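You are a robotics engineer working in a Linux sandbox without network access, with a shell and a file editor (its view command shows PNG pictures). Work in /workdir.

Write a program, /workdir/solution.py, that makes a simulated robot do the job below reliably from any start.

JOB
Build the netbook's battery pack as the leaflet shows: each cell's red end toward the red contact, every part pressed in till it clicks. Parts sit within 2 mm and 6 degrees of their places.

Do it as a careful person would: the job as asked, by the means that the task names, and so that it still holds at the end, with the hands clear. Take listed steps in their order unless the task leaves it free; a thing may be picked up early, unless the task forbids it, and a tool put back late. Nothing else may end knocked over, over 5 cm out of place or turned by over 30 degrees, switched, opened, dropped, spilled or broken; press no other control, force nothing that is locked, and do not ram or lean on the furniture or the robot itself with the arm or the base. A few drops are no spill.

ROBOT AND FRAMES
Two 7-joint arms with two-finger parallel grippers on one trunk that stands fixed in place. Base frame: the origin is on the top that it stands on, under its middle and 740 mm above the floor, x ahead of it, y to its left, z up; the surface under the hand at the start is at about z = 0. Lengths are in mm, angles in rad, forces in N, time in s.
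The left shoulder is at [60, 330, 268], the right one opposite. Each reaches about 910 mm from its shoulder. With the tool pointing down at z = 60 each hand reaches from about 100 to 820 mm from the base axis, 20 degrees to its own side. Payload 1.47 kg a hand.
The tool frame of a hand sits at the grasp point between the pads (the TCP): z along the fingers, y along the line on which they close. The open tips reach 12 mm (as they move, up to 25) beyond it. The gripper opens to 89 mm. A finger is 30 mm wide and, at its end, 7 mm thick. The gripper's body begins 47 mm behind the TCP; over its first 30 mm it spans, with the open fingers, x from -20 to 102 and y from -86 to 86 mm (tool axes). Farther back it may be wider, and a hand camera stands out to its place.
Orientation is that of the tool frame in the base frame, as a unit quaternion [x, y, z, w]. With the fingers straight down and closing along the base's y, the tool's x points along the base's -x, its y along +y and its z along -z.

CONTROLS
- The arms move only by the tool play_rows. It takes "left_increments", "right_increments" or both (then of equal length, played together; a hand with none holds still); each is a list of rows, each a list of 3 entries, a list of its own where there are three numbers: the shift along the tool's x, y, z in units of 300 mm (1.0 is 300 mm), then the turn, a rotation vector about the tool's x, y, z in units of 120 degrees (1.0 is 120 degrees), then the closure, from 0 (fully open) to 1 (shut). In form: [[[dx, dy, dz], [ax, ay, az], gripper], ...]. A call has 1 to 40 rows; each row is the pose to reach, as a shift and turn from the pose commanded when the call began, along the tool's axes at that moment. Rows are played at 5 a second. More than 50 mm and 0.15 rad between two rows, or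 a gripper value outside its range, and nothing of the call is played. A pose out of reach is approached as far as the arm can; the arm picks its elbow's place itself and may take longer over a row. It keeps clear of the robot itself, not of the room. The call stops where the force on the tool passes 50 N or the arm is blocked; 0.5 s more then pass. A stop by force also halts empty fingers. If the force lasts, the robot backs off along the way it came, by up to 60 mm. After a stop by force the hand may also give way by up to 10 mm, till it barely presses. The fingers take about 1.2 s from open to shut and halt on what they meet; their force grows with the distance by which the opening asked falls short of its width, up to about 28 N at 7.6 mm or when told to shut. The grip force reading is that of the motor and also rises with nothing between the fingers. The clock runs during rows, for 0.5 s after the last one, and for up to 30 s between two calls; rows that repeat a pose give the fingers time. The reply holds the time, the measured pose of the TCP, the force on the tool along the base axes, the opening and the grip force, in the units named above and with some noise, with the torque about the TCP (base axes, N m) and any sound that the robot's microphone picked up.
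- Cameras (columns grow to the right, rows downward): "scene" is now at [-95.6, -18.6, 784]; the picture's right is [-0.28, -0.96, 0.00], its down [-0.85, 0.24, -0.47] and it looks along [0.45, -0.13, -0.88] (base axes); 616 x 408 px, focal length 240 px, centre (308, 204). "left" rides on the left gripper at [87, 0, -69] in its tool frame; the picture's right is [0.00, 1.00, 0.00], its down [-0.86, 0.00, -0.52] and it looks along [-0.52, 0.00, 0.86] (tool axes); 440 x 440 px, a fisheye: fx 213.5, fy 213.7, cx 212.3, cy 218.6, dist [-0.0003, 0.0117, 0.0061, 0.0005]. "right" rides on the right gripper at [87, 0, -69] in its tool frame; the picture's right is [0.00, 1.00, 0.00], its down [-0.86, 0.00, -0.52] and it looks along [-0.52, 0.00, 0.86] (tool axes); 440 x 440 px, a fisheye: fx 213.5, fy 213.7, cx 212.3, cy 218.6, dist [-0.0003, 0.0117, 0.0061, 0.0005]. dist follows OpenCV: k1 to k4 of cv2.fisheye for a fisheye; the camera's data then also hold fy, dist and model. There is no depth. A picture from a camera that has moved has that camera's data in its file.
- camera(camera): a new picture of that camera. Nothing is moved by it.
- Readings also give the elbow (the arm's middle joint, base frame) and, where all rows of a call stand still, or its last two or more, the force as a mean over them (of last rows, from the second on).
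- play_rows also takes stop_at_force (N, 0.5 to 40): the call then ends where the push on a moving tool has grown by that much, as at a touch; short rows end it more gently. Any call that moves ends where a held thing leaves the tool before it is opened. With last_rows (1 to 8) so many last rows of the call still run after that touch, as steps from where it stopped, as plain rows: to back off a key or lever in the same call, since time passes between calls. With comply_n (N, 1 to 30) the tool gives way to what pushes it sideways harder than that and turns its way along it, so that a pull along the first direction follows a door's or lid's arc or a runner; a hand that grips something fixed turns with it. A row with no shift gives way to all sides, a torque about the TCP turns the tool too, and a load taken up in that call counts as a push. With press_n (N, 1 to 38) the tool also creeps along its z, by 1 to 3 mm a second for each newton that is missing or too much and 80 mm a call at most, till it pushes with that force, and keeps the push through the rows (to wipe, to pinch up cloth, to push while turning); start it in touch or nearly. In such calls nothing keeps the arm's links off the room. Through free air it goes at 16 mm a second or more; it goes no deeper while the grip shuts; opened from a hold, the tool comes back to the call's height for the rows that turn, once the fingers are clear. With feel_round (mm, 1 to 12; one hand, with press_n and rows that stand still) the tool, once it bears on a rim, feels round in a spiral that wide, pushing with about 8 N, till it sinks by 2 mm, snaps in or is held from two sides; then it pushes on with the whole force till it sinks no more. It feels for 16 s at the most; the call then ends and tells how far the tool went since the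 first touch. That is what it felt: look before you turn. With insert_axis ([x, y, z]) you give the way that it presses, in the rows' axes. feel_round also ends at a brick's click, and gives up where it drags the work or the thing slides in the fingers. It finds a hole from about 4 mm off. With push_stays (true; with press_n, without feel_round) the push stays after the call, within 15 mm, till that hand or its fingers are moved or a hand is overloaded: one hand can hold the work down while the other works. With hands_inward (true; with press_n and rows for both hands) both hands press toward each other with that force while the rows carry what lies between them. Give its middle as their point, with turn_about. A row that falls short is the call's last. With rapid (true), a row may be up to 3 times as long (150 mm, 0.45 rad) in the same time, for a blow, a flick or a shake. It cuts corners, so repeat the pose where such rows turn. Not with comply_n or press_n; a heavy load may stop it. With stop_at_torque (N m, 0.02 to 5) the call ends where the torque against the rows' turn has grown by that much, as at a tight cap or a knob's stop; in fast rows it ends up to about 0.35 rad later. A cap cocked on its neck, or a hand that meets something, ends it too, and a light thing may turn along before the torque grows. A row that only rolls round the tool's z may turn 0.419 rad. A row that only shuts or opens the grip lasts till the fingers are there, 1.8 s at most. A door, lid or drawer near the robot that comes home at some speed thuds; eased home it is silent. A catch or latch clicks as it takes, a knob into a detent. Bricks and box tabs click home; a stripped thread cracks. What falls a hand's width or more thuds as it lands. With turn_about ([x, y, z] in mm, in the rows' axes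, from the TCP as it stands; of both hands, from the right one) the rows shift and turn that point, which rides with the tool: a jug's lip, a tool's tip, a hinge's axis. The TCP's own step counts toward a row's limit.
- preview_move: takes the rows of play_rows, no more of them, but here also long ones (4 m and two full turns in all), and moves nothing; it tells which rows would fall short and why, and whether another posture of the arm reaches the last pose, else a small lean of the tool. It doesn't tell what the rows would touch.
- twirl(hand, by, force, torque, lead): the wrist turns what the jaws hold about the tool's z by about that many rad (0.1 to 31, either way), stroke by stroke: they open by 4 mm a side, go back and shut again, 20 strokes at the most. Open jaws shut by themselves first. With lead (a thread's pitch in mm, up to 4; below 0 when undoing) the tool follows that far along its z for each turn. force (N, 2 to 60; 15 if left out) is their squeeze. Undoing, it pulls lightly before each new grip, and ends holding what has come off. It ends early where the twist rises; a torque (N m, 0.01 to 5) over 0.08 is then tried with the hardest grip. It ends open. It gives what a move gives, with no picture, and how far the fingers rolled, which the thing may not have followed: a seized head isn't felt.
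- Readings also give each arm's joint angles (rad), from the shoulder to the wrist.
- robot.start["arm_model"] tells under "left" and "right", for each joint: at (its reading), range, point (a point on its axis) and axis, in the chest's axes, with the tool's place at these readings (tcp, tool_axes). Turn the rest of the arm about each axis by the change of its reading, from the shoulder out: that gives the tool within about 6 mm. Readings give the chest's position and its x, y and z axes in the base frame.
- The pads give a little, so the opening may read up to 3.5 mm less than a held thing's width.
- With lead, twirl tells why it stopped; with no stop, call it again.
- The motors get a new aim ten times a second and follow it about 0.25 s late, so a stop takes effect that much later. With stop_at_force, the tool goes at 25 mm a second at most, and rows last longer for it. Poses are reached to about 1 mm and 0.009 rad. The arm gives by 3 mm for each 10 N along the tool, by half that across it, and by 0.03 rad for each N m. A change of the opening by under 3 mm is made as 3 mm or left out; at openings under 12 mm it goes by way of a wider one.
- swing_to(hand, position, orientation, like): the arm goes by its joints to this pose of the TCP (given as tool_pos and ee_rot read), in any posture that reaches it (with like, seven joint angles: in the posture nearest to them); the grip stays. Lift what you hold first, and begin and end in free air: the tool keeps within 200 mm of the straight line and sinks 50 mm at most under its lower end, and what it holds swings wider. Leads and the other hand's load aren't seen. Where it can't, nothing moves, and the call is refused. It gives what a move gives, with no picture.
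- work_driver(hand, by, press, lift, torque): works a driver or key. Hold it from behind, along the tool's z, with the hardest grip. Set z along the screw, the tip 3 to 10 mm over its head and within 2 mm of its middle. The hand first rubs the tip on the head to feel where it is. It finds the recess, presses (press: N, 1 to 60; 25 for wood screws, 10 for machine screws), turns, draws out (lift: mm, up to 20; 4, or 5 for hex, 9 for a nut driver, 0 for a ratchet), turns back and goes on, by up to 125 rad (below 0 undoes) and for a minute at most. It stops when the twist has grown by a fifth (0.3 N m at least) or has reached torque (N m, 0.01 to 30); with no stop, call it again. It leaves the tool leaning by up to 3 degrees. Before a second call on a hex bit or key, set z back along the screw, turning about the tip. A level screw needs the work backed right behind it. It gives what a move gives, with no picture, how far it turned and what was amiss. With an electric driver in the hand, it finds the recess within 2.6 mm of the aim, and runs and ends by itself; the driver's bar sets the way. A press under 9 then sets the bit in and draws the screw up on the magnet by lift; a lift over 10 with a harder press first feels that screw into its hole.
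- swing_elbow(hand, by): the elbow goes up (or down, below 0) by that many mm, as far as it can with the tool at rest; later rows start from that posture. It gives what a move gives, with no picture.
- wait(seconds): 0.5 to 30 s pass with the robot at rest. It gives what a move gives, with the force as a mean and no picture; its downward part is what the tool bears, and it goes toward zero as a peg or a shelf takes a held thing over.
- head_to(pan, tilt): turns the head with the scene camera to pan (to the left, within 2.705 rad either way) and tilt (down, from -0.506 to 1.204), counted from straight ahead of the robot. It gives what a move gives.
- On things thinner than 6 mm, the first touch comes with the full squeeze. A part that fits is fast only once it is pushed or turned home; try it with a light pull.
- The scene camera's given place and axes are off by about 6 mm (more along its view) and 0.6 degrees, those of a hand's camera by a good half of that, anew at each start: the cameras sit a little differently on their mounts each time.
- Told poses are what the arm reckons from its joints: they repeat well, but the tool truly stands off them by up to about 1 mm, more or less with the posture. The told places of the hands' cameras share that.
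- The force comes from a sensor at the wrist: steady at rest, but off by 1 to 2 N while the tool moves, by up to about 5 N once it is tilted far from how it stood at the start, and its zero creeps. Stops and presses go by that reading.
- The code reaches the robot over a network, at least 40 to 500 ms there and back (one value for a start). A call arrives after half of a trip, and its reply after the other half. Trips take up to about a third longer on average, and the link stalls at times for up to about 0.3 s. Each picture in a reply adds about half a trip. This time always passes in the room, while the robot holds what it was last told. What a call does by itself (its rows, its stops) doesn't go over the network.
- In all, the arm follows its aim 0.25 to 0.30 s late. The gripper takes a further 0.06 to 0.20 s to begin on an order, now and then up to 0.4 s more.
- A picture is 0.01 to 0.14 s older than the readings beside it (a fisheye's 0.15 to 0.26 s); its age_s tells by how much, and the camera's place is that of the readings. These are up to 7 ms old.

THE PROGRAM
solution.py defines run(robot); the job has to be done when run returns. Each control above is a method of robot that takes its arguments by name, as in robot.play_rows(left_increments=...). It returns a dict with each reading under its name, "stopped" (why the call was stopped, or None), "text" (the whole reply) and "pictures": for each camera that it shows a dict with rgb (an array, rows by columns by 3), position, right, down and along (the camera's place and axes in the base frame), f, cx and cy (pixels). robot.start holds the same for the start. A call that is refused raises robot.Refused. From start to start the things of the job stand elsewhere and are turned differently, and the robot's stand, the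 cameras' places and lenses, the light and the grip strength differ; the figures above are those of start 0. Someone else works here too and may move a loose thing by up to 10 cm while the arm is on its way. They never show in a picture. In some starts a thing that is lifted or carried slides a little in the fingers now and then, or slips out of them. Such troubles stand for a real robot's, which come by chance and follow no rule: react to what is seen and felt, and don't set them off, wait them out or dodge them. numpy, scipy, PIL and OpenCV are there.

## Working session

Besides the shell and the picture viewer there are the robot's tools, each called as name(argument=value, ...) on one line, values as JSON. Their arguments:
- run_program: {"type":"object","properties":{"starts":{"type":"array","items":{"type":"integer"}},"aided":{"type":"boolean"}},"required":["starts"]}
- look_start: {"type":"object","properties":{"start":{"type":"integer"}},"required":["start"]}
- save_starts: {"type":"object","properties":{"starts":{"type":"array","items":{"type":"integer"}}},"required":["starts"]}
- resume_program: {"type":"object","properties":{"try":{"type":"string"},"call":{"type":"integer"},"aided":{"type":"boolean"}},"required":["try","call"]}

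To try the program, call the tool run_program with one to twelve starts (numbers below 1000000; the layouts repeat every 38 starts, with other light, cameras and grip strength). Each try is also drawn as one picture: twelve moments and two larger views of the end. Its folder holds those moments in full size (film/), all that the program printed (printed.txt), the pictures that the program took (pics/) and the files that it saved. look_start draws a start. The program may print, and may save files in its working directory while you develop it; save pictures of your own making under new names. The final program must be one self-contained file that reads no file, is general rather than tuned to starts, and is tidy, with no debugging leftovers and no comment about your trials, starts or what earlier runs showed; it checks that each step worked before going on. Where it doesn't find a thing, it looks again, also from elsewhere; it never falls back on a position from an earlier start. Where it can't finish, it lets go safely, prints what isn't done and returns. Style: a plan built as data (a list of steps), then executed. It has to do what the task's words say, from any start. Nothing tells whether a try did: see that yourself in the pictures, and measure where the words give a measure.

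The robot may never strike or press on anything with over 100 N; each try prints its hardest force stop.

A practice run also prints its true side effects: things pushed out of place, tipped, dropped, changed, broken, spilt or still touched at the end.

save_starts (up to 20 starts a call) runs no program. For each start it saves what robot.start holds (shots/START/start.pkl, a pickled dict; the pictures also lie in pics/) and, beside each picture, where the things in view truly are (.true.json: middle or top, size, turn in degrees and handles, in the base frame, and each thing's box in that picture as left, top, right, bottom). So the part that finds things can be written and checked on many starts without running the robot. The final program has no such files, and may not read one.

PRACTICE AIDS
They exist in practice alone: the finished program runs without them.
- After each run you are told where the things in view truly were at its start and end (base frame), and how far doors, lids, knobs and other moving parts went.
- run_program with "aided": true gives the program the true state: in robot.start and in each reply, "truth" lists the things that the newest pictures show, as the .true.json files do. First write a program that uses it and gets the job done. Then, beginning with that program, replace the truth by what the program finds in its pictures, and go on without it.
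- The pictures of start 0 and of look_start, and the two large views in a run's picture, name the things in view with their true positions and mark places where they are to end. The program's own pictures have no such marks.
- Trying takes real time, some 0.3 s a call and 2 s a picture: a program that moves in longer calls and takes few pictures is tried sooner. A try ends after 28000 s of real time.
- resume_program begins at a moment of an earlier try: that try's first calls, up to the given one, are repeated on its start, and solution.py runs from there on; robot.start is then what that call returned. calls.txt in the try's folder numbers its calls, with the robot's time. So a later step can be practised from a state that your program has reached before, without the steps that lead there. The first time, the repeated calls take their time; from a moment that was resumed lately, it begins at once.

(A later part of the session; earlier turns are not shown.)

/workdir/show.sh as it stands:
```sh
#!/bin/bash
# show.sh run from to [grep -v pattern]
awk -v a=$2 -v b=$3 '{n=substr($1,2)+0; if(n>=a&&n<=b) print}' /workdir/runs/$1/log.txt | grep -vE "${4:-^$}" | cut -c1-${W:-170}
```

```bash
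cd /workdir; ls runs/044_start200/pics | head -40; ./show.sh 044_start200 54 92; ./show.sh 044_start200 686 702; ./show.sh 044_start200 722 760 'REFUSED' | head -50
```

```text
000_left.json
000_left.png
000_right.json
000_right.png
000_scene.json
000_scene.png
006_left.json
006_left.png
010_left.json
010_left.png
013_left.json
013_left.png
017_left.json
017_left.png
023_left.json
023_left.png
026_left.json
026_left.png
030_left.json
030_left.png
035_right.json
035_right.png
039_right.json
039_right.png
044_right.json
044_right.png
047_right.json
047_right.png
053_right.json
053_right.png
056_right.json
056_right.png
060_right.json
060_right.png
066_left.json
066_left.png
069_left.json
069_left.png
074_left.json
074_left.png
#55 128s   find protection board 0.61 [282.8, 286.4, 14.6] x[-0.35, 0.91, -0.2] z[0.94, 0.34, -0.07] err[-0.2, -0.6, -0.4] true yaw111.0 tilt94 2s
#55 128s pick left 
#55 128s   orient kept 0.0
#56 132s    rows l n1 d[0.0, 0.0, -0.0] a[-0.0, -0.0, -0.0] feel None -> [318.9, 303.4, 101.7] F[0.0, -0.4, -0.2] w28.8 
#57 134s    swing l [302.0, 249.0, 88.0] q[0.3, -0.4, 0.0, 2.9, 0.0, 0.8, 2.2] dq0.04 w28.8 
#59 135s   pick sup [0.67, 0.73, 0.76] moved [-0.2, 0.3, 0.2, -0.1, 0.0, 0.0] err[0.1, -0.7, -0.1] true yaw111.0 tilt94 lens[-0.1, -0.1, -0.1, 0.0, -0.0, 0.0] lens[-0.2, 
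#59 135s close_on left w19.0 gap5 cost2.6 tool [-45.6, 25.2, 0.0] x[0.97, 0.26, 0.0] z[0.26, -0.97, 0.0]
#60 137s    rows l n1 d[0.1, 0.1, 23.3] a[0.0, 0.1, -0.1] feel 6 -> [300.4, 250.4, 65.5] F[0.1, -0.1, 0.0] w28.8 
#61 138s    rows l n1 d[-0.4, -0.1, 0.4] a[-0.1, -0.1, -0.0] feel 6 -> [300.8, 249.0, 65.0] F[0.2, -0.2, -0.3] w28.8 
#62 139s    rows l n1 d[0.3, -0.1, 0.2] a[-0.1, -0.0, -0.0] feel 6 -> [299.8, 249.5, 63.9] F[-0.1, -0.3, -0.2] w28.8 
#63 140s    rows l n4 d[-0.2, 0.6, 15.3] a[-0.1, -0.1, -0.1] feel 4 -> [299.6, 250.2, 49.6] F[-0.2, -0.4, 0.2] w28.8 
#64 142s    rows l n1 d[-0.0, 0.0, 0.0] a[-0.0, -0.0, 0.0] feel None -> [299.7, 250.2, 49.5] F[-0.2, -0.4, 0.1] w19.2 
#65 144s    rows l n6 d[2.7, -3.4, -44.8] a[0.0, -0.0, -0.0] feel None -> [299.3, 250.3, 94.4] F[-0.2, -0.4, -0.4] w19.2 
#65 144s ===== protection board cpu 144
#65 144s inspect left 
#66 145s    swing l [299.0, 250.0, 119.0] q[0.3, -0.5, 0.1, 2.8, 0.0, 0.9, 2.2] dq0.00 w19.2 
#67 148s    swing l [280.0, 5.0, 170.0] q[0.4, 0.1, 0.0, 2.5, 1.3, 1.4, 2.1] dq0.04 w19.2 
#68 150s    swing r [217.0, -101.0, 224.0] q[0.3, -0.4, 0.0, 2.6, 0.8, 1.5, 1.0] dq0.01 w88.7 
#70 152s   orient kept 0.08
#70 152s SETBACK inspect the plug of the protection board is not to be seen
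#70 152s back_off 
#70 152s ===== protection board cpu 146
#70 152s inspect left 
#71 154s    swing r [324.0, -330.0, 423.0] q[0.0, -0.6, 0.0, 2.0, 0.0, 1.8, 0.0] dq0.01 w88.7 
#72 155s    swing l [280.0, 5.0, 170.0] q[0.4, 0.1, 0.0, 2.5, 1.3, 1.4, 2.1] dq0.04 w19.2 
#73 158s    swing r [208.0, -62.0, 217.0] q[0.4, -0.4, 0.0, 2.6, 0.9, 1.4, 1.1] dq0.02 w88.7 
#75 160s   orient kept 0.01
#75 160s SETBACK inspect the plug of the protection board is not to be seen
#75 160s back_off 
#76 161s    swing l [304.0, 53.0, 230.0] q[0.3, -0.1, 0.0, 2.4, 1.0, 1.5, 1.6] dq0.04 w19.2 
#77 163s    swing l [325.0, 127.0, 283.0] q[0.2, -0.3, 0.0, 2.3, 0.6, 1.6, 1.1] dq0.00 w19.2 
#78 165s    swing l [324.0, 330.0, 423.0] q[0.0, -0.6, 0.0, 2.0, 0.0, 1.8, 0.0] dq0.01 w19.2 
#79 167s    swing r [324.0, -330.0, 423.0] q[0.0, -0.6, 0.0, 2.0, 0.0, 1.8, 0.0] dq0.00 w88.7 
#79 167s ===== protection board cpu 147
#79 167s inspect left 
#80 169s    swing l [350.0, 144.0, 359.0] q[0.2, -0.4, -0.0, 2.1, 0.5, 1.6, 0.5] dq0.01 w19.2 
#81 171s    swing l [318.0, -18.0, 312.0] q[0.5, -0.1, -0.0, 2.1, 0.9, 1.4, 1.0] dq0.05 w19.2 
#82 172s    swing l [266.0, -136.0, 245.0] q[0.7, 0.1, -0.0, 2.2, 1.4, 1.3, 1.6] dq0.02 w19.2 
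#83 174s    swing l [200.0, -195.0, 130.0] q[1.0, 0.3, 0.0, 2.3, 1.8, 1.1, 2.1] dq0.03 w19.2 
#84 178s    swing r [249.0, -343.0, 122.0] q[-0.8, -0.2, 0.0, 2.8, 0.6, 1.4, 2.0] dq0.07 w88.7 
#86 179s   orient kept 0.0
#86 179s SETBACK inspect the plug of the protection board is not to be seen
#86 179s back_off 
#87 181s    swing l [267.0, -135.0, 245.0] q[0.7, 0.1, 0.0, 2.2, 1.4, 1.3, 1.6] dq0.10 w19.2 
#88 182s    swing l [319.0, -17.0, 312.0] q[0.5, -0.1, 0.0, 2.1, 0.9, 1.4, 1.0] dq0.02 w19.2 
#89 184s    swing l [351.0, 144.0, 359.0] q[0.2, -0.4, 0.0, 2.1, 0.5, 1.6, 0.5] dq0.01 w19.2 
#90 186s    swing l [324.0, 330.0, 423.0] q[0.0, -0.6, 0.0, 2.0, 0.0, 1.8, 0.0] dq0.01 w19.2 
#91 189s    swing r [324.0, -330.0, 423.0] q[0.0, -0.6, 0.0, 2.0, 0.0, 1.8, 0.0] dq0.01 w88.7 
#91 189s ===== protection board cpu 148
#91 189s lay_down left 
#92 193s    swing l [362.0, 79.0, 266.0] q[0.9, -0.1, -0.3, 2.0, 0.1, 1.4, 1.4] dq0.04 w19.2 
#686 1255s    rows r n4 d[0.4, 0.8, -36.5] a[-0.0, 0.0, -0.0] feel None -> [274.7, -95.4, 91.6] F[0.5, -0.1, 0.2] w0.0 
#686 1255s ===== right front cell cpu 379
#686 1255s locate left 
#687 1264s    swing r [275.0, -95.0, 162.0] q[0.8, -0.4, 0.0, 2.7, 0.0, 0.9, 2.4] dq0.01 w0.0 
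#688 1266s    swing r [433.0, -164.0, 545.0] q[0.4, -0.5, 0.0, 1.8, 0.0, 1.3, 1.2] dq0.03 w0.0 
#689 1268s    swing r [256.0, -330.0, 852.0] q[0.0, -0.6, 0.0, 1.0, 0.0, 1.6, 0.0] dq0.01 w0.0 
#690 1271s    swing l [210.0, -281.0, 94.0] q[1.2, 0.8, 0.0, 1.2, 0.5, 1.3, -0.6] dq0.04 w28.8 
#693 1275s    swing l [261.0, -281.0, 191.0] q[1.1, 0.9, 0.0, 0.8, 0.4, 1.6, -0.5] dq0.02 w28.8 
#694 1278s    swing l [238.0, -299.0, 93.0] q[1.3, 0.8, 0.0, 1.3, 0.0, 1.1, -2.4] dq0.07 w28.8 
#696 1280s   find cell 0.77 [166.1, -326.4, 20.7] x[0.12, -0.99, 0.0] z[-0.0, 0.0, 1.0] err[-0.9, 0.6, -0.3] true yaw-83.0 tilt11 1s
#696 1280s pick left 
#697 1288s    rows l n1 d[0.0, -0.0, 0.0] a[0.0, -0.0, -0.0] feel None -> [238.0, -298.7, 92.3] F[-0.5, -0.2, -0.1] w28.8 
#698 1292s    swing l [457.0, 31.0, 324.0] q[0.6, 0.1, 0.0, 1.7, -0.0, 1.4, -1.2] dq0.00 w28.8 
#699 1295s    swing l [324.0, 330.0, 423.0] q[0.0, -0.6, 0.0, 2.0, 0.0, 1.8, 0.0] dq0.00 w28.8 
#700 1297s    swing l [440.0, -4.0, 325.0] q[0.7, 0.1, 0.0, 1.6, 0.1, 1.5, -0.1] dq0.01 w28.8 
#700 1297s REFUSED swing_to it found no way there; nothing moved [182.1, -324.4, 80.9] [1.3, 0.87, 0.0, 1.19, 0.29, 1.14, -0.27]
#700 1297s REFUSED swing_to it found no way there; nothing moved [182.1, -324.4, 80.9] [1.3, 0.87, 0.0, 1.19, 0.29, 1.14, -0.27]
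#701 1300s    swing l [441.0, -3.0, 396.0] q[0.6, 0.2, 0.0, 1.3, 0.1, 1.7, -0.1] dq0.01 w28.8 
#701 1300s REFUSED swing_to it found no way there; nothing moved [182.1, -324.4, 80.9] [1.3, 0.87, 0.0, 1.19, 0.29, 1.14, -0.27]
#702 1302s    swing l [440.0, -4.0, 465.0] q[0.6, 0.3, 0.0, 0.9, 0.1, 2.0, -0.1] dq0.01 w28.8 
#702 1302s REFUSED swing_to it found no way there; nothing moved [182.1, -324.4, 80.9] [1.3, 0.87, 0.0, 1.19, 0.29, 1.14, -0.27]
#722 1346s    swing l [345.0, -192.0, 528.0] q[0.9, 0.4, 0.1, 0.8, 0.2, 1.6, 2.2] dq0.02 w28.8 
#723 1348s    swing l [275.0, -97.0, 730.0] q[0.9, 0.1, 0.1, 0.7, 0.2, 1.6, 2.2] dq0.02 w28.8 
#724 1350s    swing l [160.0, 50.0, 879.0] q[0.9, -0.2, 0.1, 0.6, 0.2, 1.6, 2.2] dq0.03 w28.8 
#725 1353s    swing l [271.0, -259.0, 556.0] q[1.1, 0.3, 0.1, 0.9, 0.2, 1.4, 1.0] dq0.04 w28.8 
#726 1355s    swing l [271.0, -260.0, 581.0] q[1.1, 0.4, 0.1, 0.6, 0.2, 1.5, 1.0] dq0.01 w28.8 
#727 1356s    swing l [205.0, -134.0, 790.0] q[1.1, 0.1, 0.1, 0.5, 0.2, 1.5, 1.0] dq0.05 w28.8 
#728 1359s    swing l [198.0, -234.0, 705.0] q[1.2, 0.2, 0.1, 0.7, 0.2, 1.3, 1.9] dq0.04 w28.8 
#729 1361s    swing l [127.0, -62.0, 894.0] q[1.2, -0.1, 0.1, 0.6, 0.2, 1.3, 2.0] dq0.04 w28.8 
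#730 1362s    swing l [168.0, -207.0, 764.0] q[1.2, 0.1, 0.1, 0.8, 0.3, 1.2, 2.4] dq0.11 w28.8 
#731 1364s    swing l [86.0, 12.0, 991.0] q[1.2, -0.1, 0.1, 0.5, 0.3, 1.2, 2.6] dq0.16 w28.8 
#732 1366s    swing l [216.0, -326.0, 599.0] q[1.2, 0.4, 0.1, 0.8, 0.3, 1.2, 2.8] dq0.02 w28.8 
#733 1369s    swing l [158.0, -185.0, 827.0] q[1.2, 0.1, 0.1, 0.7, 0.3, 1.2, 2.8] dq0.02 w28.8 
#734 1371s    swing l [160.0, -83.0, 866.0] q[0.9, -0.0, 0.1, 0.6, 0.5, 1.4, 2.7] dq0.08 w28.8 
#735 1375s    swing l [68.0, 86.0, 1012.0] q[1.2, -0.2, 0.0, 0.5, 0.4, 1.3, 1.2] dq0.05 w28.8 
#736 1376s    swing l [213.0, -303.0, 626.0] q[1.2, 0.3, 0.0, 0.9, 0.4, 1.2, 0.5] dq0.14 w28.8 
#737 1378s    swing l [213.0, -304.0, 649.0] q[1.2, 0.5, 0.2, 0.6, 0.2, 1.3, 0.5] dq0.01 w28.8 
#738 1380s    swing l [148.0, -147.0, 861.0] q[1.2, 0.1, 0.2, 0.5, 0.2, 1.3, 0.5] dq0.02 w28.8 
#739 1384s    swing l [291.0, -301.0, 81.0] q[1.1, 0.9, 0.0, 1.1, 0.3, 1.2, 2.9] dq0.04 w28.8 
#740 1386s    swing l [317.0, -293.0, 187.0] q[1.1, 0.9, -0.0, 0.9, 0.3, 1.4, 2.9] dq0.01 w28.8 
#741 1388s    swing l [317.0, -294.0, 436.0] q[1.1, 0.6, -0.0, 0.8, 0.3, 1.4, 2.9] dq0.01 w28.8 
#742 1390s    swing l [146.0, 38.0, 961.0] q[1.1, -0.0, -0.0, 0.3, 0.3, 1.4, 2.9] dq0.04 w28.8 
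#743 1392s    swing l [251.0, -308.0, 594.0] q[1.2, 0.4, -0.0, 0.7, 0.3, 1.3, 1.3] dq0.03 w28.8 
#744 1395s    swing l [59.0, 164.0, 1040.0] q[1.2, -0.2, 0.0, 0.2, 0.3, 1.3, 1.3] dq0.01 w28.8 
#745 1396s    swing l [210.0, -294.0, 670.0] q[1.2, 0.3, 0.0, 0.7, 0.3, 1.2, 0.5] dq0.09 w28.8 
#746 1398s    swing l [211.0, -206.0, 738.0] q[1.1, 0.3, 0.1, 0.5, 0.3, 1.5, 0.5] dq0.01 w28.8 
#747 1401s    swing l [101.0, 2.0, 975.0] q[1.2, -0.0, 0.1, 0.4, 0.3, 1.3, 1.7] dq0.07 w28.8 
#748 1402s    swing l [212.0, -328.0, 587.0] q[1.2, 0.4, 0.1, 0.8, 0.3, 1.2, 2.3] dq0.10 w28.8 
#749 1404s    swing l [221.0, -252.0, 662.0] q[1.1, 0.4, 0.1, 0.5, 0.3, 1.5, 2.3] dq0.01 w28.8 
#750 1407s    swing l [216.0, -320.0, 186.0] q[1.2, 0.8, 0.0, 1.0, 0.3, 1.4, 1.3] dq0.02 w28.8 
#751 1408s    swing l [187.0, -324.0, 80.0] q[1.3, 0.9, 0.0, 1.2, 0.3, 1.1, 1.3] dq0.04 w28.8 
#752 1410s    rows l n1 d[0.0, 0.0, 0.0] a[0.0, -0.0, 0.0] feel None -> [187.3, -323.2, 80.2] F[-0.5, -0.1, 0.2] w75.3 
#754 1411s   pick sup [0.85, 0.71, 0.69] moved [0.3, -0.4, 0.3, 0.0, -0.4, -0.1] err[-1.3, 0.3, -0.1] true yaw-83.0 tilt11 lens[0.3, -0.0, -0.1, 0.0, 0.0, 0.0] lens[-0.4,
#754 1411s close_on left w65.0 gap5 cost8.1 tool [0.0, 11.2, 20.3] x[0.0, 0.97, -0.26] z[0.0, -0.26, -0.97]
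#755 1413s    rows l n1 d[-0.3, 0.5, 20.4] a[-0.3, -0.0, 0.1] feel 6 -> [181.2, -325.3, 59.9] F[-0.3, -0.1, -0.2] w75.3 
#756 1414s    rows l n1 d[0.3, -0.4, -0.4] a[-0.1, -0.0, 0.0] feel 6 -> [181.8, -323.5, 59.8] F[-0.4, 0.0, -0.1] w75.3 
#757 1415s    rows l n1 d[-0.1, 0.5, -0.4] a[0.0, 0.1, -0.0] feel 6 -> [182.7, -325.2, 61.3] F[-0.6, -0.1, -0.2] w75.3 
#758 1417s    rows l n5 d[-0.4, -0.9, 20.9] a[0.2, 0.1, -0.1] feel 4 -> [175.9, -324.7, 40.8] F[-0.6, -0.4, -0.1] w75.3 
#759 1419s    rows l n1 d[0.0, 0.0, 0.0] a[0.0, -0.0, 0.0] feel None -> [176.2, -324.9, 41.3] F[-0.5, -0.1, 0.0] w64.8 
#760 1421s    rows l n6 d[-11.5, 0.3, -43.5] a[-0.0, -0.0, -0.0] feel None -> [176.3, -324.9, 85.3] F[-0.5, -0.1, -0.8] w64.8 
#760 1421s ===== right front cell cpu 406
#760 1421s lay_down left 
```

```bash
cd /workdir; cat src/30_vision.py
```

```text
# ------------------------------------------------------------------------------------ seeing

SURE = 0.25     # how clearly a mark has to show before it is relied on
MAT = np.array([60., 95., 72.])
COLOURS = {     # how like each colour a pixel is, from its warmth, its greenness and its lightness
    'green': lambda warm, green, light: ramp(green, 0.03, 0.1) * ramp(warm, 0.15, 0.05),
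    'grey': lambda warm, green, light: ramp(np.hypot(green, warm / 2), 0.11, 0.05) * ramp(light, 50, 130),
    'white': lambda warm, green, light: ramp(np.hypot(green, warm / 3), 0.12, 0.07) * ramp(light, 60, 200),
    'light': lambda warm, green, light: np.log(light),
    'black': lambda warm, green, light: ramp(green, 0.11, 0.05) * ramp(light, 110, 45),
    'red': lambda warm, green, light: ramp(warm, 0.12, 0.3) * ramp(green, -0.04, -0.12),
    'yellow': lambda warm, green, light: ramp(warm, 0.11, 0.23) * ramp(green, 0, 0.05),
    'blue': lambda warm, green, light: ramp(warm, -0.14, -0.3) * ramp(green, -0.14, -0.09),
    'cell': lambda warm, green, light: ramp(green, 0, -0.11),
    'lacquer': lambda warm, green, light: ramp(green, 0.15, 0.2) * ramp(warm, 0.08, 0.03),
    'circuit': lambda warm, green, light: cv2.morphologyEx(
        ramp(green - 0.7 * warm, 0.155, 0.125) * ramp(green, 0.04, 0.075) * ramp(warm, 0.1, 0.05),
        cv2.MORPH_OPEN, np.ones((3, 3))),
}


@dataclass(eq=False)
class Guess:
    """A pose known only roughly, to within `slack` (mm along, then degrees about its own axes).

    If it is the pose of something that can be seen, `shape` and `blind` are those of its kind."""
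    pose: np.ndarray
    slack: tuple
    shape: dict = None
    blind: tuple = ()

    def __post_init__(self):
        self.prior = self.pose


class Shot:
    """A picture, and the place from which it was taken."""

    def __init__(self, picture, told, mount, cover):
        self.picture, self.told, self.mount, self.cover = picture, told, mount, cover
        self.wobble = Guess(np.eye(4), (0.4, 0.4, 0.4, 0.1, 0.1, 0.1))
        rgb = picture['rgb'].astype(np.float32)
        red, green, blue = rgb.transpose(2, 0, 1)
        mat = rgb[(green > 1.25 * red) & (green > 1.1 * blue) & (green > 30)]
        self.rgb = rgb * np.float32(MAT / np.median(mat, 0) if len(mat) > 1000 else 1)
        red, green, blue = cv2.GaussianBlur(self.rgb, (0, 0), 0.6).transpose(2, 0, 1)
        total = red + green + blue + 6
        self.tones = (red - blue) / total, (green - (red + blue) / 2) / total, total / 3
        self.maps = {}

    @property
    def camera(self):
        return self.told @ self.mount.pose @ self.wobble.pose

    def likeness(self, colour):
        if colour not in self.maps:
            self.maps[colour] = COLOURS[colour](*self.tones).astype(np.float32)
        return self.maps[colour]

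    def project(self, points):
        lens, local = self.picture, carry(inv(self.camera), points)
        if 'dist' in lens:
            angle = np.arctan2(norm(local[..., :2], axis=-1), local[..., 2])[..., None]
            flat = unit(local[..., :2]) * angle * np.polyval([*lens['dist'][::-1], 1], angle ** 2)
        else:
            flat = local[..., :2] / np.maximum(local[..., 2:], 1)
        return flat * (lens['f'], lens.get('fy', lens['f'])) + (lens['cx'], lens['cy'])

    def sees(self, points, cover=()):
        pixels, size = self.project(points), np.array(self.rgb.shape[1::-1])
        seen = ((pixels > 5) & (pixels < size - 6)).all(-1)
        if 'dist' in self.picture:
            seen &= norm(pixels - size / 2, axis=-1) < 0.5 * size[0]
        seen[seen] = ~crosses(points[seen], place(self.camera), np.array([*self.cover, *cover]))
        return seen

    @staticmethod
    def sample(image, pixels):
        return cv2.remap(image, pixels.astype(np.float32), None, cv2.INTER_LINEAR, borderMode=cv2.BORDER_REPLICATE)

    def outline(self, body, colour, cover):
        """Points on the visible outline of a body's pieces of one colour, each with the direction that leads out."""
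        eye, points, normals, cones = place(self.camera), [np.zeros((0, 3))], [np.zeros((0, 3))], []
        blind = [body.pose @ b for b in body.blind]
        for piece in body.shape[colour]:
            vertices = np.vstack([carry(body.pose, piece), eye])
            if blind and crosses(vertices[:-1], eye, np.array(blind)).all():
                continue
            hull = ConvexHull(vertices)
            facing = (hull.simplices == len(piece)).any(1)
            cones.append(hull.equations[facing])
            for (a, b, _), plane in zip(vertices[np.sort(hull.simplices[facing])], cones[-1]):
                count = int(min(norm(b - a) / 2, 40)) + 1
                points.append(a + np.outer((np.arange(count) + 0.5) / count, b - a))
                normals.append(np.tile(plane[:3], (count, 1)))
        points, normals = np.vstack(points), np.vstack(normals)
        beside = points + 1.5 * normals
        free = self.sees(beside, cover) & self.sees(points, [*cover, *blind])
        for cone in cones:
            free &= (beside @ cone[:, :3].T + cone[:, 3]).max(1) > 0
        return points[free], normals[free]

    def edges(self, colour, points, normals, reach):
        """How far (mm) outward of each point the colour ends, how clear that edge is, and a pixel's size there."""
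        pixels = self.project(points)
        way = self.project(points + normals) - pixels
        grain = 1 / norm(way, axis=1)
        span = int(2 * (reach / np.median(grain) + 1))
        steps = np.arange(-span - 6, span + 7) / 2
        line = pixels[:, None] + unit(way)[:, None] * steps[:, None]
        like, rgb = self.sample(self.likeness(colour), line), self.sample(self.rgb, line)
        fall = cv2.filter2D(like, -1, np.array([[1, 1, 1, 1, 1, 0, 0, 0, -1, -1, -1, -1, -1]]) / 5)[:, 6:-6]
        change = cv2.filter2D(rgb, -1, np.array([[1, 2, 2, 0, -2, -2, -1]]) / 5)[:, 6:-6]
        if colour not in ('grey', 'black'):     # a change of shade alone counts for little
            hue = unit(np.einsum('nt,ntc->nc', like, rgb))[:, None]
            change = change - 0.85 * hue * (change * hue).sum(-1, keepdims=True)
        change = norm(change, axis=-1)
        steps, rows = steps[6:-6], np.arange(len(points))
        score = np.maximum(fall, 0) * np.sqrt(change) * np.exp(-(2 * steps / span) ** 2)
        close = abs(steps - steps[score.argmax(1), None]) <= 1.5
        peak = np.maximum(change * close - 0.7 * (change * close).max(1, keepdims=True), 0) + 1e-6 * close
        return peak @ steps / peak.sum(1) * grain, np.maximum(fall[rows, score.argmax(1)], 0), grain


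def adjust(bodies, shots, cover, reaches=(5, 3, 1.5, 1, 1), lenses=()):
    """Moves the bodies and the `lenses` till the outlines lie on the edges in the pictures."""
    guesses = [*bodies, *lenses]
    slots = {guess: slice(6 * i, 6 * i + 6) for i, guess in enumerate(guesses)}
    stiffness = np.concatenate([np.r_[g.slack[:3], radians(g.slack[3:])] for g in guesses]) ** -2.
    for reach in reaches:
        matrix = np.diag(stiffness)
        pull = stiffness * np.concatenate([offset(np.eye(4), inv(g.pose) @ g.prior) for g in guesses])
        for body, colour, shot in ((b, c, s) for b in bodies for c in b.shape for s in shots):
            points, normals = shot.outline(body, colour, cover)
            if len(points) < 3:
                continue
            miss, clear, grain = shot.edges(colour, points, normals, reach)
            rates = np.zeros((len(points), len(pull)))
            for guess, at in ((body, body.pose), (shot.mount, shot.camera), (shot.wobble, shot.camera)):
                if guess in slots:
                    way = normals @ at[:3, :3] * (1 if guess is body else -1)
                    rates[:, slots[guess]] = np.hstack([way, np.cross(carry(inv(at), points), way)])
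            weights = clear ** 2 / grain ** 2 / (1 + (miss / (0.4 * reach * np.maximum(1, grain))) ** 2)
            matrix += rates.T * weights @ rates
            pull += rates.T * weights @ miss
        step = np.linalg.solve(matrix, pull)
        for guess, slot in slots.items():
            guess.pose = guess.pose @ pose(*step[slot].reshape(2, 3))


def support(body, shots, cover):
    """How well the pictures bear out a body's outline, from 0 to 1."""
    total, weight = 0., 5.
    for colour, shot in itertools.product(body.shape, shots):
        points, normals = shot.outline(body, colour, cover)
        if len(points) >= 3:
            miss, clear, grain = shot.edges(colour, points, normals, 1.5)
            total += (clear / (1 + (miss / grain) ** 2) / grain).sum()
            weight += (1 / grain).sum()
    return total / weight


def rectangles(view, size, band, turns, hollow=False):
    """For each pixel of a view, how well a rectangle fits there, and at which of the turns it fits best."""
    half = int(norm(size) / 2 + band) + 1
    along, across = np.mgrid[-half:half + 1, -half:half + 1]
    scores = []
    for turn in radians(turns):
        depth = np.minimum(size[0] / 2 - abs(along * np.cos(turn) + across * np.sin(turn)),
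                           size[1] / 2 - abs(across * np.cos(turn) - along * np.sin(turn)))
        inside, outside = (depth > 0) & (depth < band), (depth < 0) & (depth > -band)
        outside = outside + 2.5 * hollow * (depth > band + 0.5)
        scores.append(cv2.filter2D(view, -1, np.float32(inside / inside.sum() - outside / outside.sum())))
    return np.max(scores, 0), turns[np.argmax(scores, 0)]


def told_place(picture):
    return frame(picture['right'], picture['along'], picture['position'])


def find_board(picture):
    """The work board's pose, roughly, or None."""
    shot = Shot(picture, told_place(picture), Guess(np.eye(4), ()), [])
    points = dots(np.arange(-50, 800, 5), np.arange(-800, 800, 5), [BOARD_TOP]).reshape(170, 320, 3)
    view = shot.sample(shot.likeness('green'), shot.project(points))
    scores, turns = rectangles(view, 2 * BOARD.diagonal()[:2] / 5, 5, np.arange(-20, 21, 2))
    best = np.unravel_index(scores.argmax(), scores.shape)
    return pose(points[best] * (1, 1, 0)) @ spin(Z, turns[best]) if scores[best] > 0.2 else None


def sightings(kind, colour, shot, ground, region, cover):
    """Yields (score, place, turn) for what may be a part of this kind, within a region (x0, x1, y0, y1)."""
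    height, (_, width, length) = min(kind.size), np.sort(np.ptp(kind.shape[colour][0], axis=0))
    grain = 1.5 if width < 30 else 3
    xs, ys = (np.arange(low - length / 2, high + length / 2, grain) for low, high in np.reshape(region, (2, 2)))
    points = np.stack(np.meshgrid(xs, ys, 0., indexing='ij'), -1)[:, :, 0]
    points[..., 2] = ground(points) + (height / 2 if kind is CELL else height)
    coarse = points[::3, ::3]
    steep = unit(place(shot.camera) - coarse)[..., 2] > 0.55
    steep[steep] = shot.sees(coarse[steep], cover)
    if not steep.any():
        return []
    seen = steep.repeat(3, 0).repeat(3, 1)[:len(xs), :len(ys)]
    window = np.ix_(seen.any(1), seen.any(0))
    points, seen = points[window], seen[window]
    view = shot.sample(shot.likeness(colour), shot.project(points)) * np.float32(seen)
    scores, turns = rectangles(view, np.array([length, width]) / grain, 7 / grain if kind is CIRCUIT else 4.5 / grain,
                               np.arange(0, 180, min(12, 600 / length)), hollow=kind is BLACK)
    peaks = (scores == cv2.dilate(scores, np.ones((9, 9)))) & (scores > 0.2)
    return zip(scores[peaks], points[peaks], turns[peaks])


def views_of(spot, shots):
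    """The nearest few of the pictures that show a spot from above."""
    views = [shot for shot in shots if unit(place(shot.camera) - spot)[2] > 0.55 and shot.sees(spot[None])[0]]
    return sorted(views, key=lambda shot: norm(place(shot.camera) - spot))[:4]


def near(spot, boxes):
    return boxes[norm(place(boxes) - spot, axis=1) < 250]


def rests(kind, spot, turn, eye, levels):
    """The ways in which a part may rest that was seen at this spot, with these levels round it: lying, standing or leaning."""
    lying, height, ground = spin(X, 90) if kind.thin else np.eye(4), min(kind.size), levels[0]
    ways = [(lying, level + height / 2, (5, 0.3, 5, 0.7, 10, 0.7) if kind.thin else (5, 5, 0.3, 0.7, 0.7, 10))
            for level in dict.fromkeys(levels.round(1))]
    if kind.thin:
        ways.append((np.eye(4), ground + kind.size[2] / 2, (5, 5, 0.3, 0.7, 0.7, 10)))
    leans = [*spin(X, [0] if kind is CELL else [0, 35, -35]), *spin(Y, np.array([900, -900]) / kind.size[0])]
    ways += [(lean @ lying, (ground + BOARD_TOP + height) / 2 + rise, (5, 5, 5, 0.1 if kind is CELL else 20, 20, 20))
             for rise in (0, 9) for lean in leans]
    sight = (spot - eye) / (spot[2] - eye[2])
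    return [(pose(eye + sight * (z - eye[2])) @ spin(Z, turn) @ way, slack) for way, z, slack in ways]


def props(kind, spot, shots, cover):
    """Yields the ways in which a short part may be propped up near a spot: along the lump of its colour there."""
    if kind.size[0] > 100:
        return
    steps = np.arange(-54, 55, 3)
    points = spot * (1, 1, 0) + dots(steps, steps, range(1, 60, 3)).reshape(len(steps), len(steps), -1, 3)
    votes = np.zeros(points.shape[:3])
    for shot in views_of(spot, shots):
        pixels = shot.project(points).reshape(len(steps), -1, 2)
        like = shot.sample(shot.likeness(next(iter(kind.shape))), pixels).reshape(votes.shape)
        votes[like > 0.3] += like[like > 0.3] * shot.sees(points[like > 0.3], near(spot, cover))
    solid = votes > max(1.1, 0.6 * votes.max())
    labels = ndimage.label(ndimage.binary_dilation(solid), np.ones((3, 3, 3)))[0]
    if solid.sum() > 15:
        lump = points[solid & (labels == np.bincount(labels[solid]).argmax())]
        axes = np.linalg.eigh(np.cov(lump.T))[1]
        for roll in spin(X, [0, 45, 90, 135] if kind.thin else [0]):
            yield frame(axes[:, 2], axes[:, 1], lump.mean(0)) @ roll, (8, 8, 8, 0.1 if kind is CELL else 25, 25, 25)


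def berths(kind, bench):
    """The poses that a part has in the holders that are made for it."""
    if kind is CELL:
        return [(bench.board @ pose((*c[:2, 3], 26)) @ spin(Z, 90), (4, 0.5, 0.3, 0.1, 1, 1)) for c in CRADLES]
    return [(bench.board @ pose((*h[:2, 3], 24.5)) @ spin(Z, turn + 90 * (h[1, 1] > h[0, 0])), (1, 1, 0.3, 3, 1, 2))
            for h in HOLDERS if abs(2 * h.diagonal()[:2].max() - kind.size[0] - 7) < 2 for turn in (0, 180)]


def orient(kind, at, shots, cover):
    """The pose of a part, turned round if its mark says so, and how sure that is (0 to 1)."""
    mark = kind.mark
    if not mark:
        return at, 0.

    def share(way, shot, points, measure=np.mean):
        points = carry(way, points)
        seen = shot.sees(points, [*cover, *(way @ b for b in mark.screen)])
        likes = shot.sample(shot.likeness(mark.colour), shot.project(points)[None])[0]
        return measure(likes[seen]) if seen.sum() > 1 else np.nan

    def contrast(way, shot):
        foil = 0 if mark.foil is None else share(way, shot, mark.foil, partial(np.quantile, q=0.7))
        return share(way, shot, mark.points) - foil

    shots = [shot for shot in shots if not kind.thin or abs(unit(place(shot.camera - at)) @ at[:3, 1]) > 0.3]
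    ways, shares = [at, *at @ mark.flips], []
    for way in ways:
        likes = [contrast(way, shot) for shot in shots]
        shares.append(np.mean([like for like in likes if not np.isnan(like)] or 0.4))
    sure = np.ptp(np.sort(shares)[-2:])
    return ways[np.argmax(shares)] if sure > SURE * (kind is CIRCUIT) else at, sure


def sag(at, shot):
    """How far (mm) a contact's metal strip lies below the middle of its face; it is 0.25 mm nearer to the foot.

    It is 0 where this cannot be told, for want of the green mat on both sides of the contact."""
    face, steps, middles = 2.1 * np.sign(carry(inv(at), place(shot.camera))[1]), np.arange(-2, 2.01, 0.1), []
    beside = carry(at, dots(range(-18, 19), [face], (-12, 12)))
    if shot.sample(shot.likeness('green'), shot.project(beside)[None]).mean() < 0.75:
        return 0.
    for half, xs, tint in ((9.3, np.arange(-18, 18.1, 0.5), (1, -0.7, 0)),      # the mat has none of this tint
                           (4.35, np.r_[-16.5:-14:0.5, -6:6:0.5, 14.5:17:0.5], (0, 0, 1))):
        lines = [carry(at, dots(xs, [face], side * (half + steps))).reshape(len(xs), -1, 3) for side in (1, -1)]
        fall = -np.gradient([shot.sample(shot.rgb, shot.project(line)).mean(0) @ tint for line in lines], axis=1)
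        fall *= np.sign(fall.sum())
        peak = np.maximum(fall - 0.3 * fall.max(1, keepdims=True), 0) + 1e-9
        middles.append(np.subtract(*(peak @ steps / peak.sum(1))) / 2)
    return middles[0] - middles[1]


def fit(kind, start, slack, shots, bench, cover):
    """A part fitted to the pictures from a rough pose, and how well they bear it out."""
    views, cover = views_of(place(start), shots), near(place(start), cover)
    guess = kind.guess(orient(kind, start, views, cover)[0], slack)
    adjust([guess], views, cover, (6, 4, 3, 2, 1))
    thing, score = Thing(kind, orient(kind, guess.pose, views, cover)[0]), support(guess, views, cover)
    if not kind.mark:           # the rim of an empty holder looks like a contact's metal strip
        score = min(score, 2 * support(Guess(guess.pose, (), dict([*kind.shape.items()][:1])), views, cover))
    if max(slack[:3]) <= 4:     # it is in a berth, where the protection board shows little but its dark faces
        score *= 1.8 if kind is CIRCUIT else 1
    else:                       # it should rest on something, and not be inside it
        gaps = np.array([max(clearance(thing.box[None], under, 5), min(clearance(thing.solid[None], under), 0))
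                         for under in (*(bench.board @ ROOM[:2])[:, None], cover)])
        score *= 1 - 0.5 * ramp(gaps.min(), -1.5, -7.5)
        if min(slack[:3]) > 1:
            score *= 0.95 - 0.04 * np.sort(abs(gaps))[:2].sum()
    return score, thing


def find(kind, shots, bench, region, known, count=1, starts=(), seats=()):
    """The parts of a kind that the pictures show in a region, apart from the `known` things: (support, thing)."""
    cover = bench.clutter([t for t in bench.things if t not in known])
    tall = [*bench.furniture()[2:], *(t.box for t in known)]
    if kind is LID and not any(t.seated for t in known):    # the empty shell looks like the lid
        tall.append(bench.shell @ block((60, 234, 110)))
    ground = partial(bench.ground, things=[t for t in known if t.kind is not kind])
    colours = list(kind.shape)[:2 if kind in (CIRCUIT, LID) else 1]
    seen = [(*s, shot) for shot in shots for colour in colours for s in sightings(kind, colour, shot, ground, region, tall)]
    tries = [[(start, (5, 5, 5, 0.1 if kind is CELL else 10, 10, 10))] for start in starts]
    tries += [[(seat @ pose(Z), (1.5, 1, 1.5, 0.1 if kind is CELL else 3, 2, 1))] for seat in seats]
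    tries += [[b] for b in berths(kind, bench) if (np.reshape(region, (2, 2)) - b[0][:2, 3:]).prod(1).max() < 0]
    spots = []      # the clearest ones; those on top of other things count for less
    for _, spot, turn, shot in sorted(seen, key=lambda s: -s[0] / (1 + (ground(s[1]) > bench.ground(s[1])))):
        if len(spots) < 2 * count + 4 and all(norm(spot - other) > 8 for other in spots):
            spots.append(spot)
            levels = ground(spot + dots((0, 7, -7), (0, 7, -7), [0]))
            tries.append(itertools.chain(rests(kind, spot, turn, place(shot.camera), levels), props(kind, spot, shots, cover)))
    found = []
    for ways in tries:
        for number, (start, slack) in enumerate(ways):
            if number > 1 and len(distinct([f for f in found if f[0] > 0.6], known)) >= count:
                break
            found.append(fit(kind, start, slack, shots, bench, cover))
    return distinct([f for f in found if f[0] > 0.2], known)[:count]


def distinct(found, known):
    """Those of the (support, thing) pairs that overlap neither a better one nor a known thing, the best first."""
    best = []
    for score, thing in sorted(found, key=lambda f: -f[0]):
        if all(clearance(thing.solid[None], other.solid[None]) > -3 for other in [*known, *(b[1] for b in best)]):
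            best.append((score, thing))
    return best


def calibrate(shots, board):
    """Finds the cameras' places on the hands from their pictures of the fixtures; gives the board's pose."""
    mounts = list({shot.mount: 0 for shot in shots})
    guess = Guess(board, (20, 20, 0.01, 0.01, 0.01, 2), {'green': tops([BOARD])})
    adjust([guess], shots, (), (35, 25, 15, 10, 6, 4), mounts)
    guess.shape['grey'] = tops([*NEST_MIDDLE @ TRAY, *NEST, *HOLDERS])
    adjust([guess], shots, (), (6, 4, 3, 2), mounts)
    adjust([guess], shots, (), (1.5, 1, 1), mounts + [shot.wobble for shot in shots])
    return guess.pose, support(guess, shots, ())


def find_leaflet(shots, board):
    """The pose of the leaflet, which stands somewhere behind the work board."""
    guesses = [Guess(board @ pose((175, y, 0)), (10, 30, 0.01, 0.01, 0.01, 2), {'white': [corners(LEAF)]})
               for y in range(-90, 91, 30)]
    for guess in guesses:
        adjust([guess], shots, (), (20, 12, 8, 4, 2))
    return max(guesses, key=lambda guess: support(guess, shots, ())).pose
```

```bash
cd /workdir; export OMP_NUM_THREADS=1; python3 - <<'P'
import glob,cv2,numpy as np,re
def pics(run): return sorted(glob.glob(f'runs/{run}/pics/*.png'))
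print([p.split('/')[-1] for p in pics('044_start200')][16:40])
print([p.split('/')[-1] for p in pics('044_start204')][16:30])
P
grep -n "CIRCUIT =" -B2 -A12 src/20_things.py; sed -n 1,75p src/20_things.py
```

```text
['060_right.png', '066_left.png', '069_left.png', '074_left.png', '087_right.png', '093_right.png', '106_right.png', '123_right.png', '127_right.png', '132_right.png', '144_left.png', '154_right.png', '157_left.png', '174_right.png', '176_left.png', '201_right.png', '204_right.png', '208_right.png', '222_right.png', '225_left.png', '239_right.png', '241_left.png', '268_left.png', '272_left.png']
['058_right.png', '064_left.png', '067_left.png', '072_left.png', '083_right.png', '089_right.png', '096_left.png', '099_right.png', '115_left.png', '117_right.png', '141_left.png', '144_left.png', '149_left.png', '162_left.png']
49-
50-BLACK, RED, LINK = contact('black', 5.5), contact('red', 5.5), contact('yellow', 7)
51:CIRCUIT = Kind('protection board', (110, 7, 19), 8, spin(Z, [0]),
52-               {'circuit': [corners(box(-55, 55, 3.4, 3.5, -9.5, 9.5))],
53-                'lacquer': [corners(box(-55, 55, 0.5, 3.1, -9.5, 9.5))],
54-                'white': [corners(box(36, 52, -3.5, 0.5, -2, 9))]},
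55-               [box(-70, 70, 3.2, 3.3, -25, 10.5)],
56-               Mark(spin(np.array([Z, X, Y]), 180), 'light', dots((40, 44, 48), (-3.6,), (1, 3.5, 6)),
57-                    [box(-55, 55, 0.6, 3.5, -30, 30), box(34, 54, -3.5, 0.3, -3, 11)],
58-                    np.r_[dots((27, 30), (0.4,), (-3, 0, 3)), dots((40, 44, 48), (0.4,), (-5, -6.5))]))
59-CONNECTOR = Kind('blade connector', (34, 7, 19), 7, spin(Z, [0, 180]), {'blue': [corners(block((34, 7, 19)))]}, (),
60-                 Mark(spin(Y, [180]), 'blue', dots(range(-12, 13), (-3.5, 3.5), (-4, -7)), [block((34, 6, 19))]))
61-CELL = Kind('cell', (65, 18, 18), 12, spin(X, np.arange(0, 360, 15)), {'cell': [rod(65, 9)]},
62-            [box(s * 32.6, s * 32.7, -15, 15, -15, 15) for s in (1, -1)],
63-            Mark(spin(Z, [180]), 'red', dots((24, 26, 28), (0,), (0,))))
# ------------------------------------------------------------------------------------ things

def dots(xs, ys, zs):
    return np.array(list(itertools.product(xs, ys, zs)), float)


def rod(length, radius):
    return np.array([carry(spin(X, a), np.array([s * length / 2, radius, 0])) for a in range(0, 360, 15) for s in (1, -1)])


@dataclass(eq=False)
class Mark:
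    """What tells a part from itself turned by one of the `flips`: points that have a colour, and others that lack it."""
    flips: np.ndarray
    colour: str
    points: np.ndarray
    screen: tuple = ()      # boxes of the part that can hide the points
    foil: np.ndarray = None


@dataclass(eq=False)
class Kind:
    """A kind of part. Its x axis runs along it, y goes through its faces, and z is up once it is seated."""
    name: str
    size: tuple
    depth: float            # how far below its top the finger tips hold it for seating
    turns: np.ndarray       # the turns that leave it as it is
    shape: dict             # its colours, each with the corners of the convex pieces that have it
    blind: tuple = ()       # boxes that hide those pieces from the sides where they have another colour
    mark: Mark = None

    @property
    def box(self):
        return block(self.size)

    @property
    def thin(self):
        return self.size[1] < 10

    def guess(self, at, slack):
        return Guess(at, slack, self.shape, self.blind)


def contact(colour, depth):
    strips = [corners(box(-17.5, 17.5, s * 2.1, s * 2.15, -4.5, 4.5)) for s in (1, -1)]
    return Kind(f'{colour} contact', (41, 5, 19), depth, spin(Z, [0, 180]),
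                {colour: [corners(block((41, 4.2, 19)))], 'grey': strips}, [block((40, 3.8, 18))])


BLACK, RED, LINK = contact('black', 5.5), contact('red', 5.5), contact('yellow', 7)
CIRCUIT = Kind('protection board', (110, 7, 19), 8, spin(Z, [0]),
               {'circuit': [corners(box(-55, 55, 3.4, 3.5, -9.5, 9.5))],
                'lacquer': [corners(box(-55, 55, 0.5, 3.1, -9.5, 9.5))],
                'white': [corners(box(36, 52, -3.5, 0.5, -2, 9))]},
               [box(-70, 70, 3.2, 3.3, -25, 10.5)],
               Mark(spin(np.array([Z, X, Y]), 180), 'light', dots((40, 44, 48), (-3.6,), (1, 3.5, 6)),
                    [box(-55, 55, 0.6, 3.5, -30, 30), box(34, 54, -3.5, 0.3, -3, 11)],
                    np.r_[dots((27, 30), (0.4,), (-3, 0, 3)), dots((40, 44, 48), (0.4,), (-5, -6.5))]))
CONNECTOR = Kind('blade connector', (34, 7, 19), 7, spin(Z, [0, 180]), {'blue': [corners(block((34, 7, 19)))]}, (),
                 Mark(spin(Y, [180]), 'blue', dots(range(-12, 13), (-3.5, 3.5), (-4, -7)), [block((34, 6, 19))]))
CELL = Kind('cell', (65, 18, 18), 12, spin(X, np.arange(0, 360, 15)), {'cell': [rod(65, 9)]},
            [box(s * 32.6, s * 32.7, -15, 15, -15, 15) for s in (1, -1)],
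            Mark(spin(Z, [180]), 'red', dots((24, 26, 28), (0,), (0,))))
LID = Kind('lid', (232, 58, 14), 10, spin(Z, [0]),
           {'grey': [corners(box(-116, 116, -29, 29, 6.9, 7))], 'black': [corners(box(-100, 100, -22, 22, 6.9, 7))]}, (),
           Mark(spin(Z, [180]), 'grey', dots(range(68, 95, 2), (-8, -3, 2, 7), (7,))))


@dataclass(eq=False)
class Thing:
    kind: Kind
    pose: np.ndarray
    seated: bool = False
    doubtful: bool = False      # it is not known for certain how it lies
```

```bash
cd /workdir; export OMP_NUM_THREADS=1; python3 - <<'P'
import cv2,numpy as np
a=[cv2.imread(f'runs/044_start200/pics/{n}.png') for n in ('087_right','093_right','106_right')]
b=[cv2.imread(f'runs/044_start200/pics/154_right.png')]+[cv2.imread(f'runs/044_start204/pics/{n}.png') for n in ('083_right','089_right')]
cv2.imwrite('/tmp/insp.png',cv2.resize(np.vstack([np.hstack(a),np.hstack(b)]),None,fx=1.15,fy=1.15))
P
```

```text
(no output)
```

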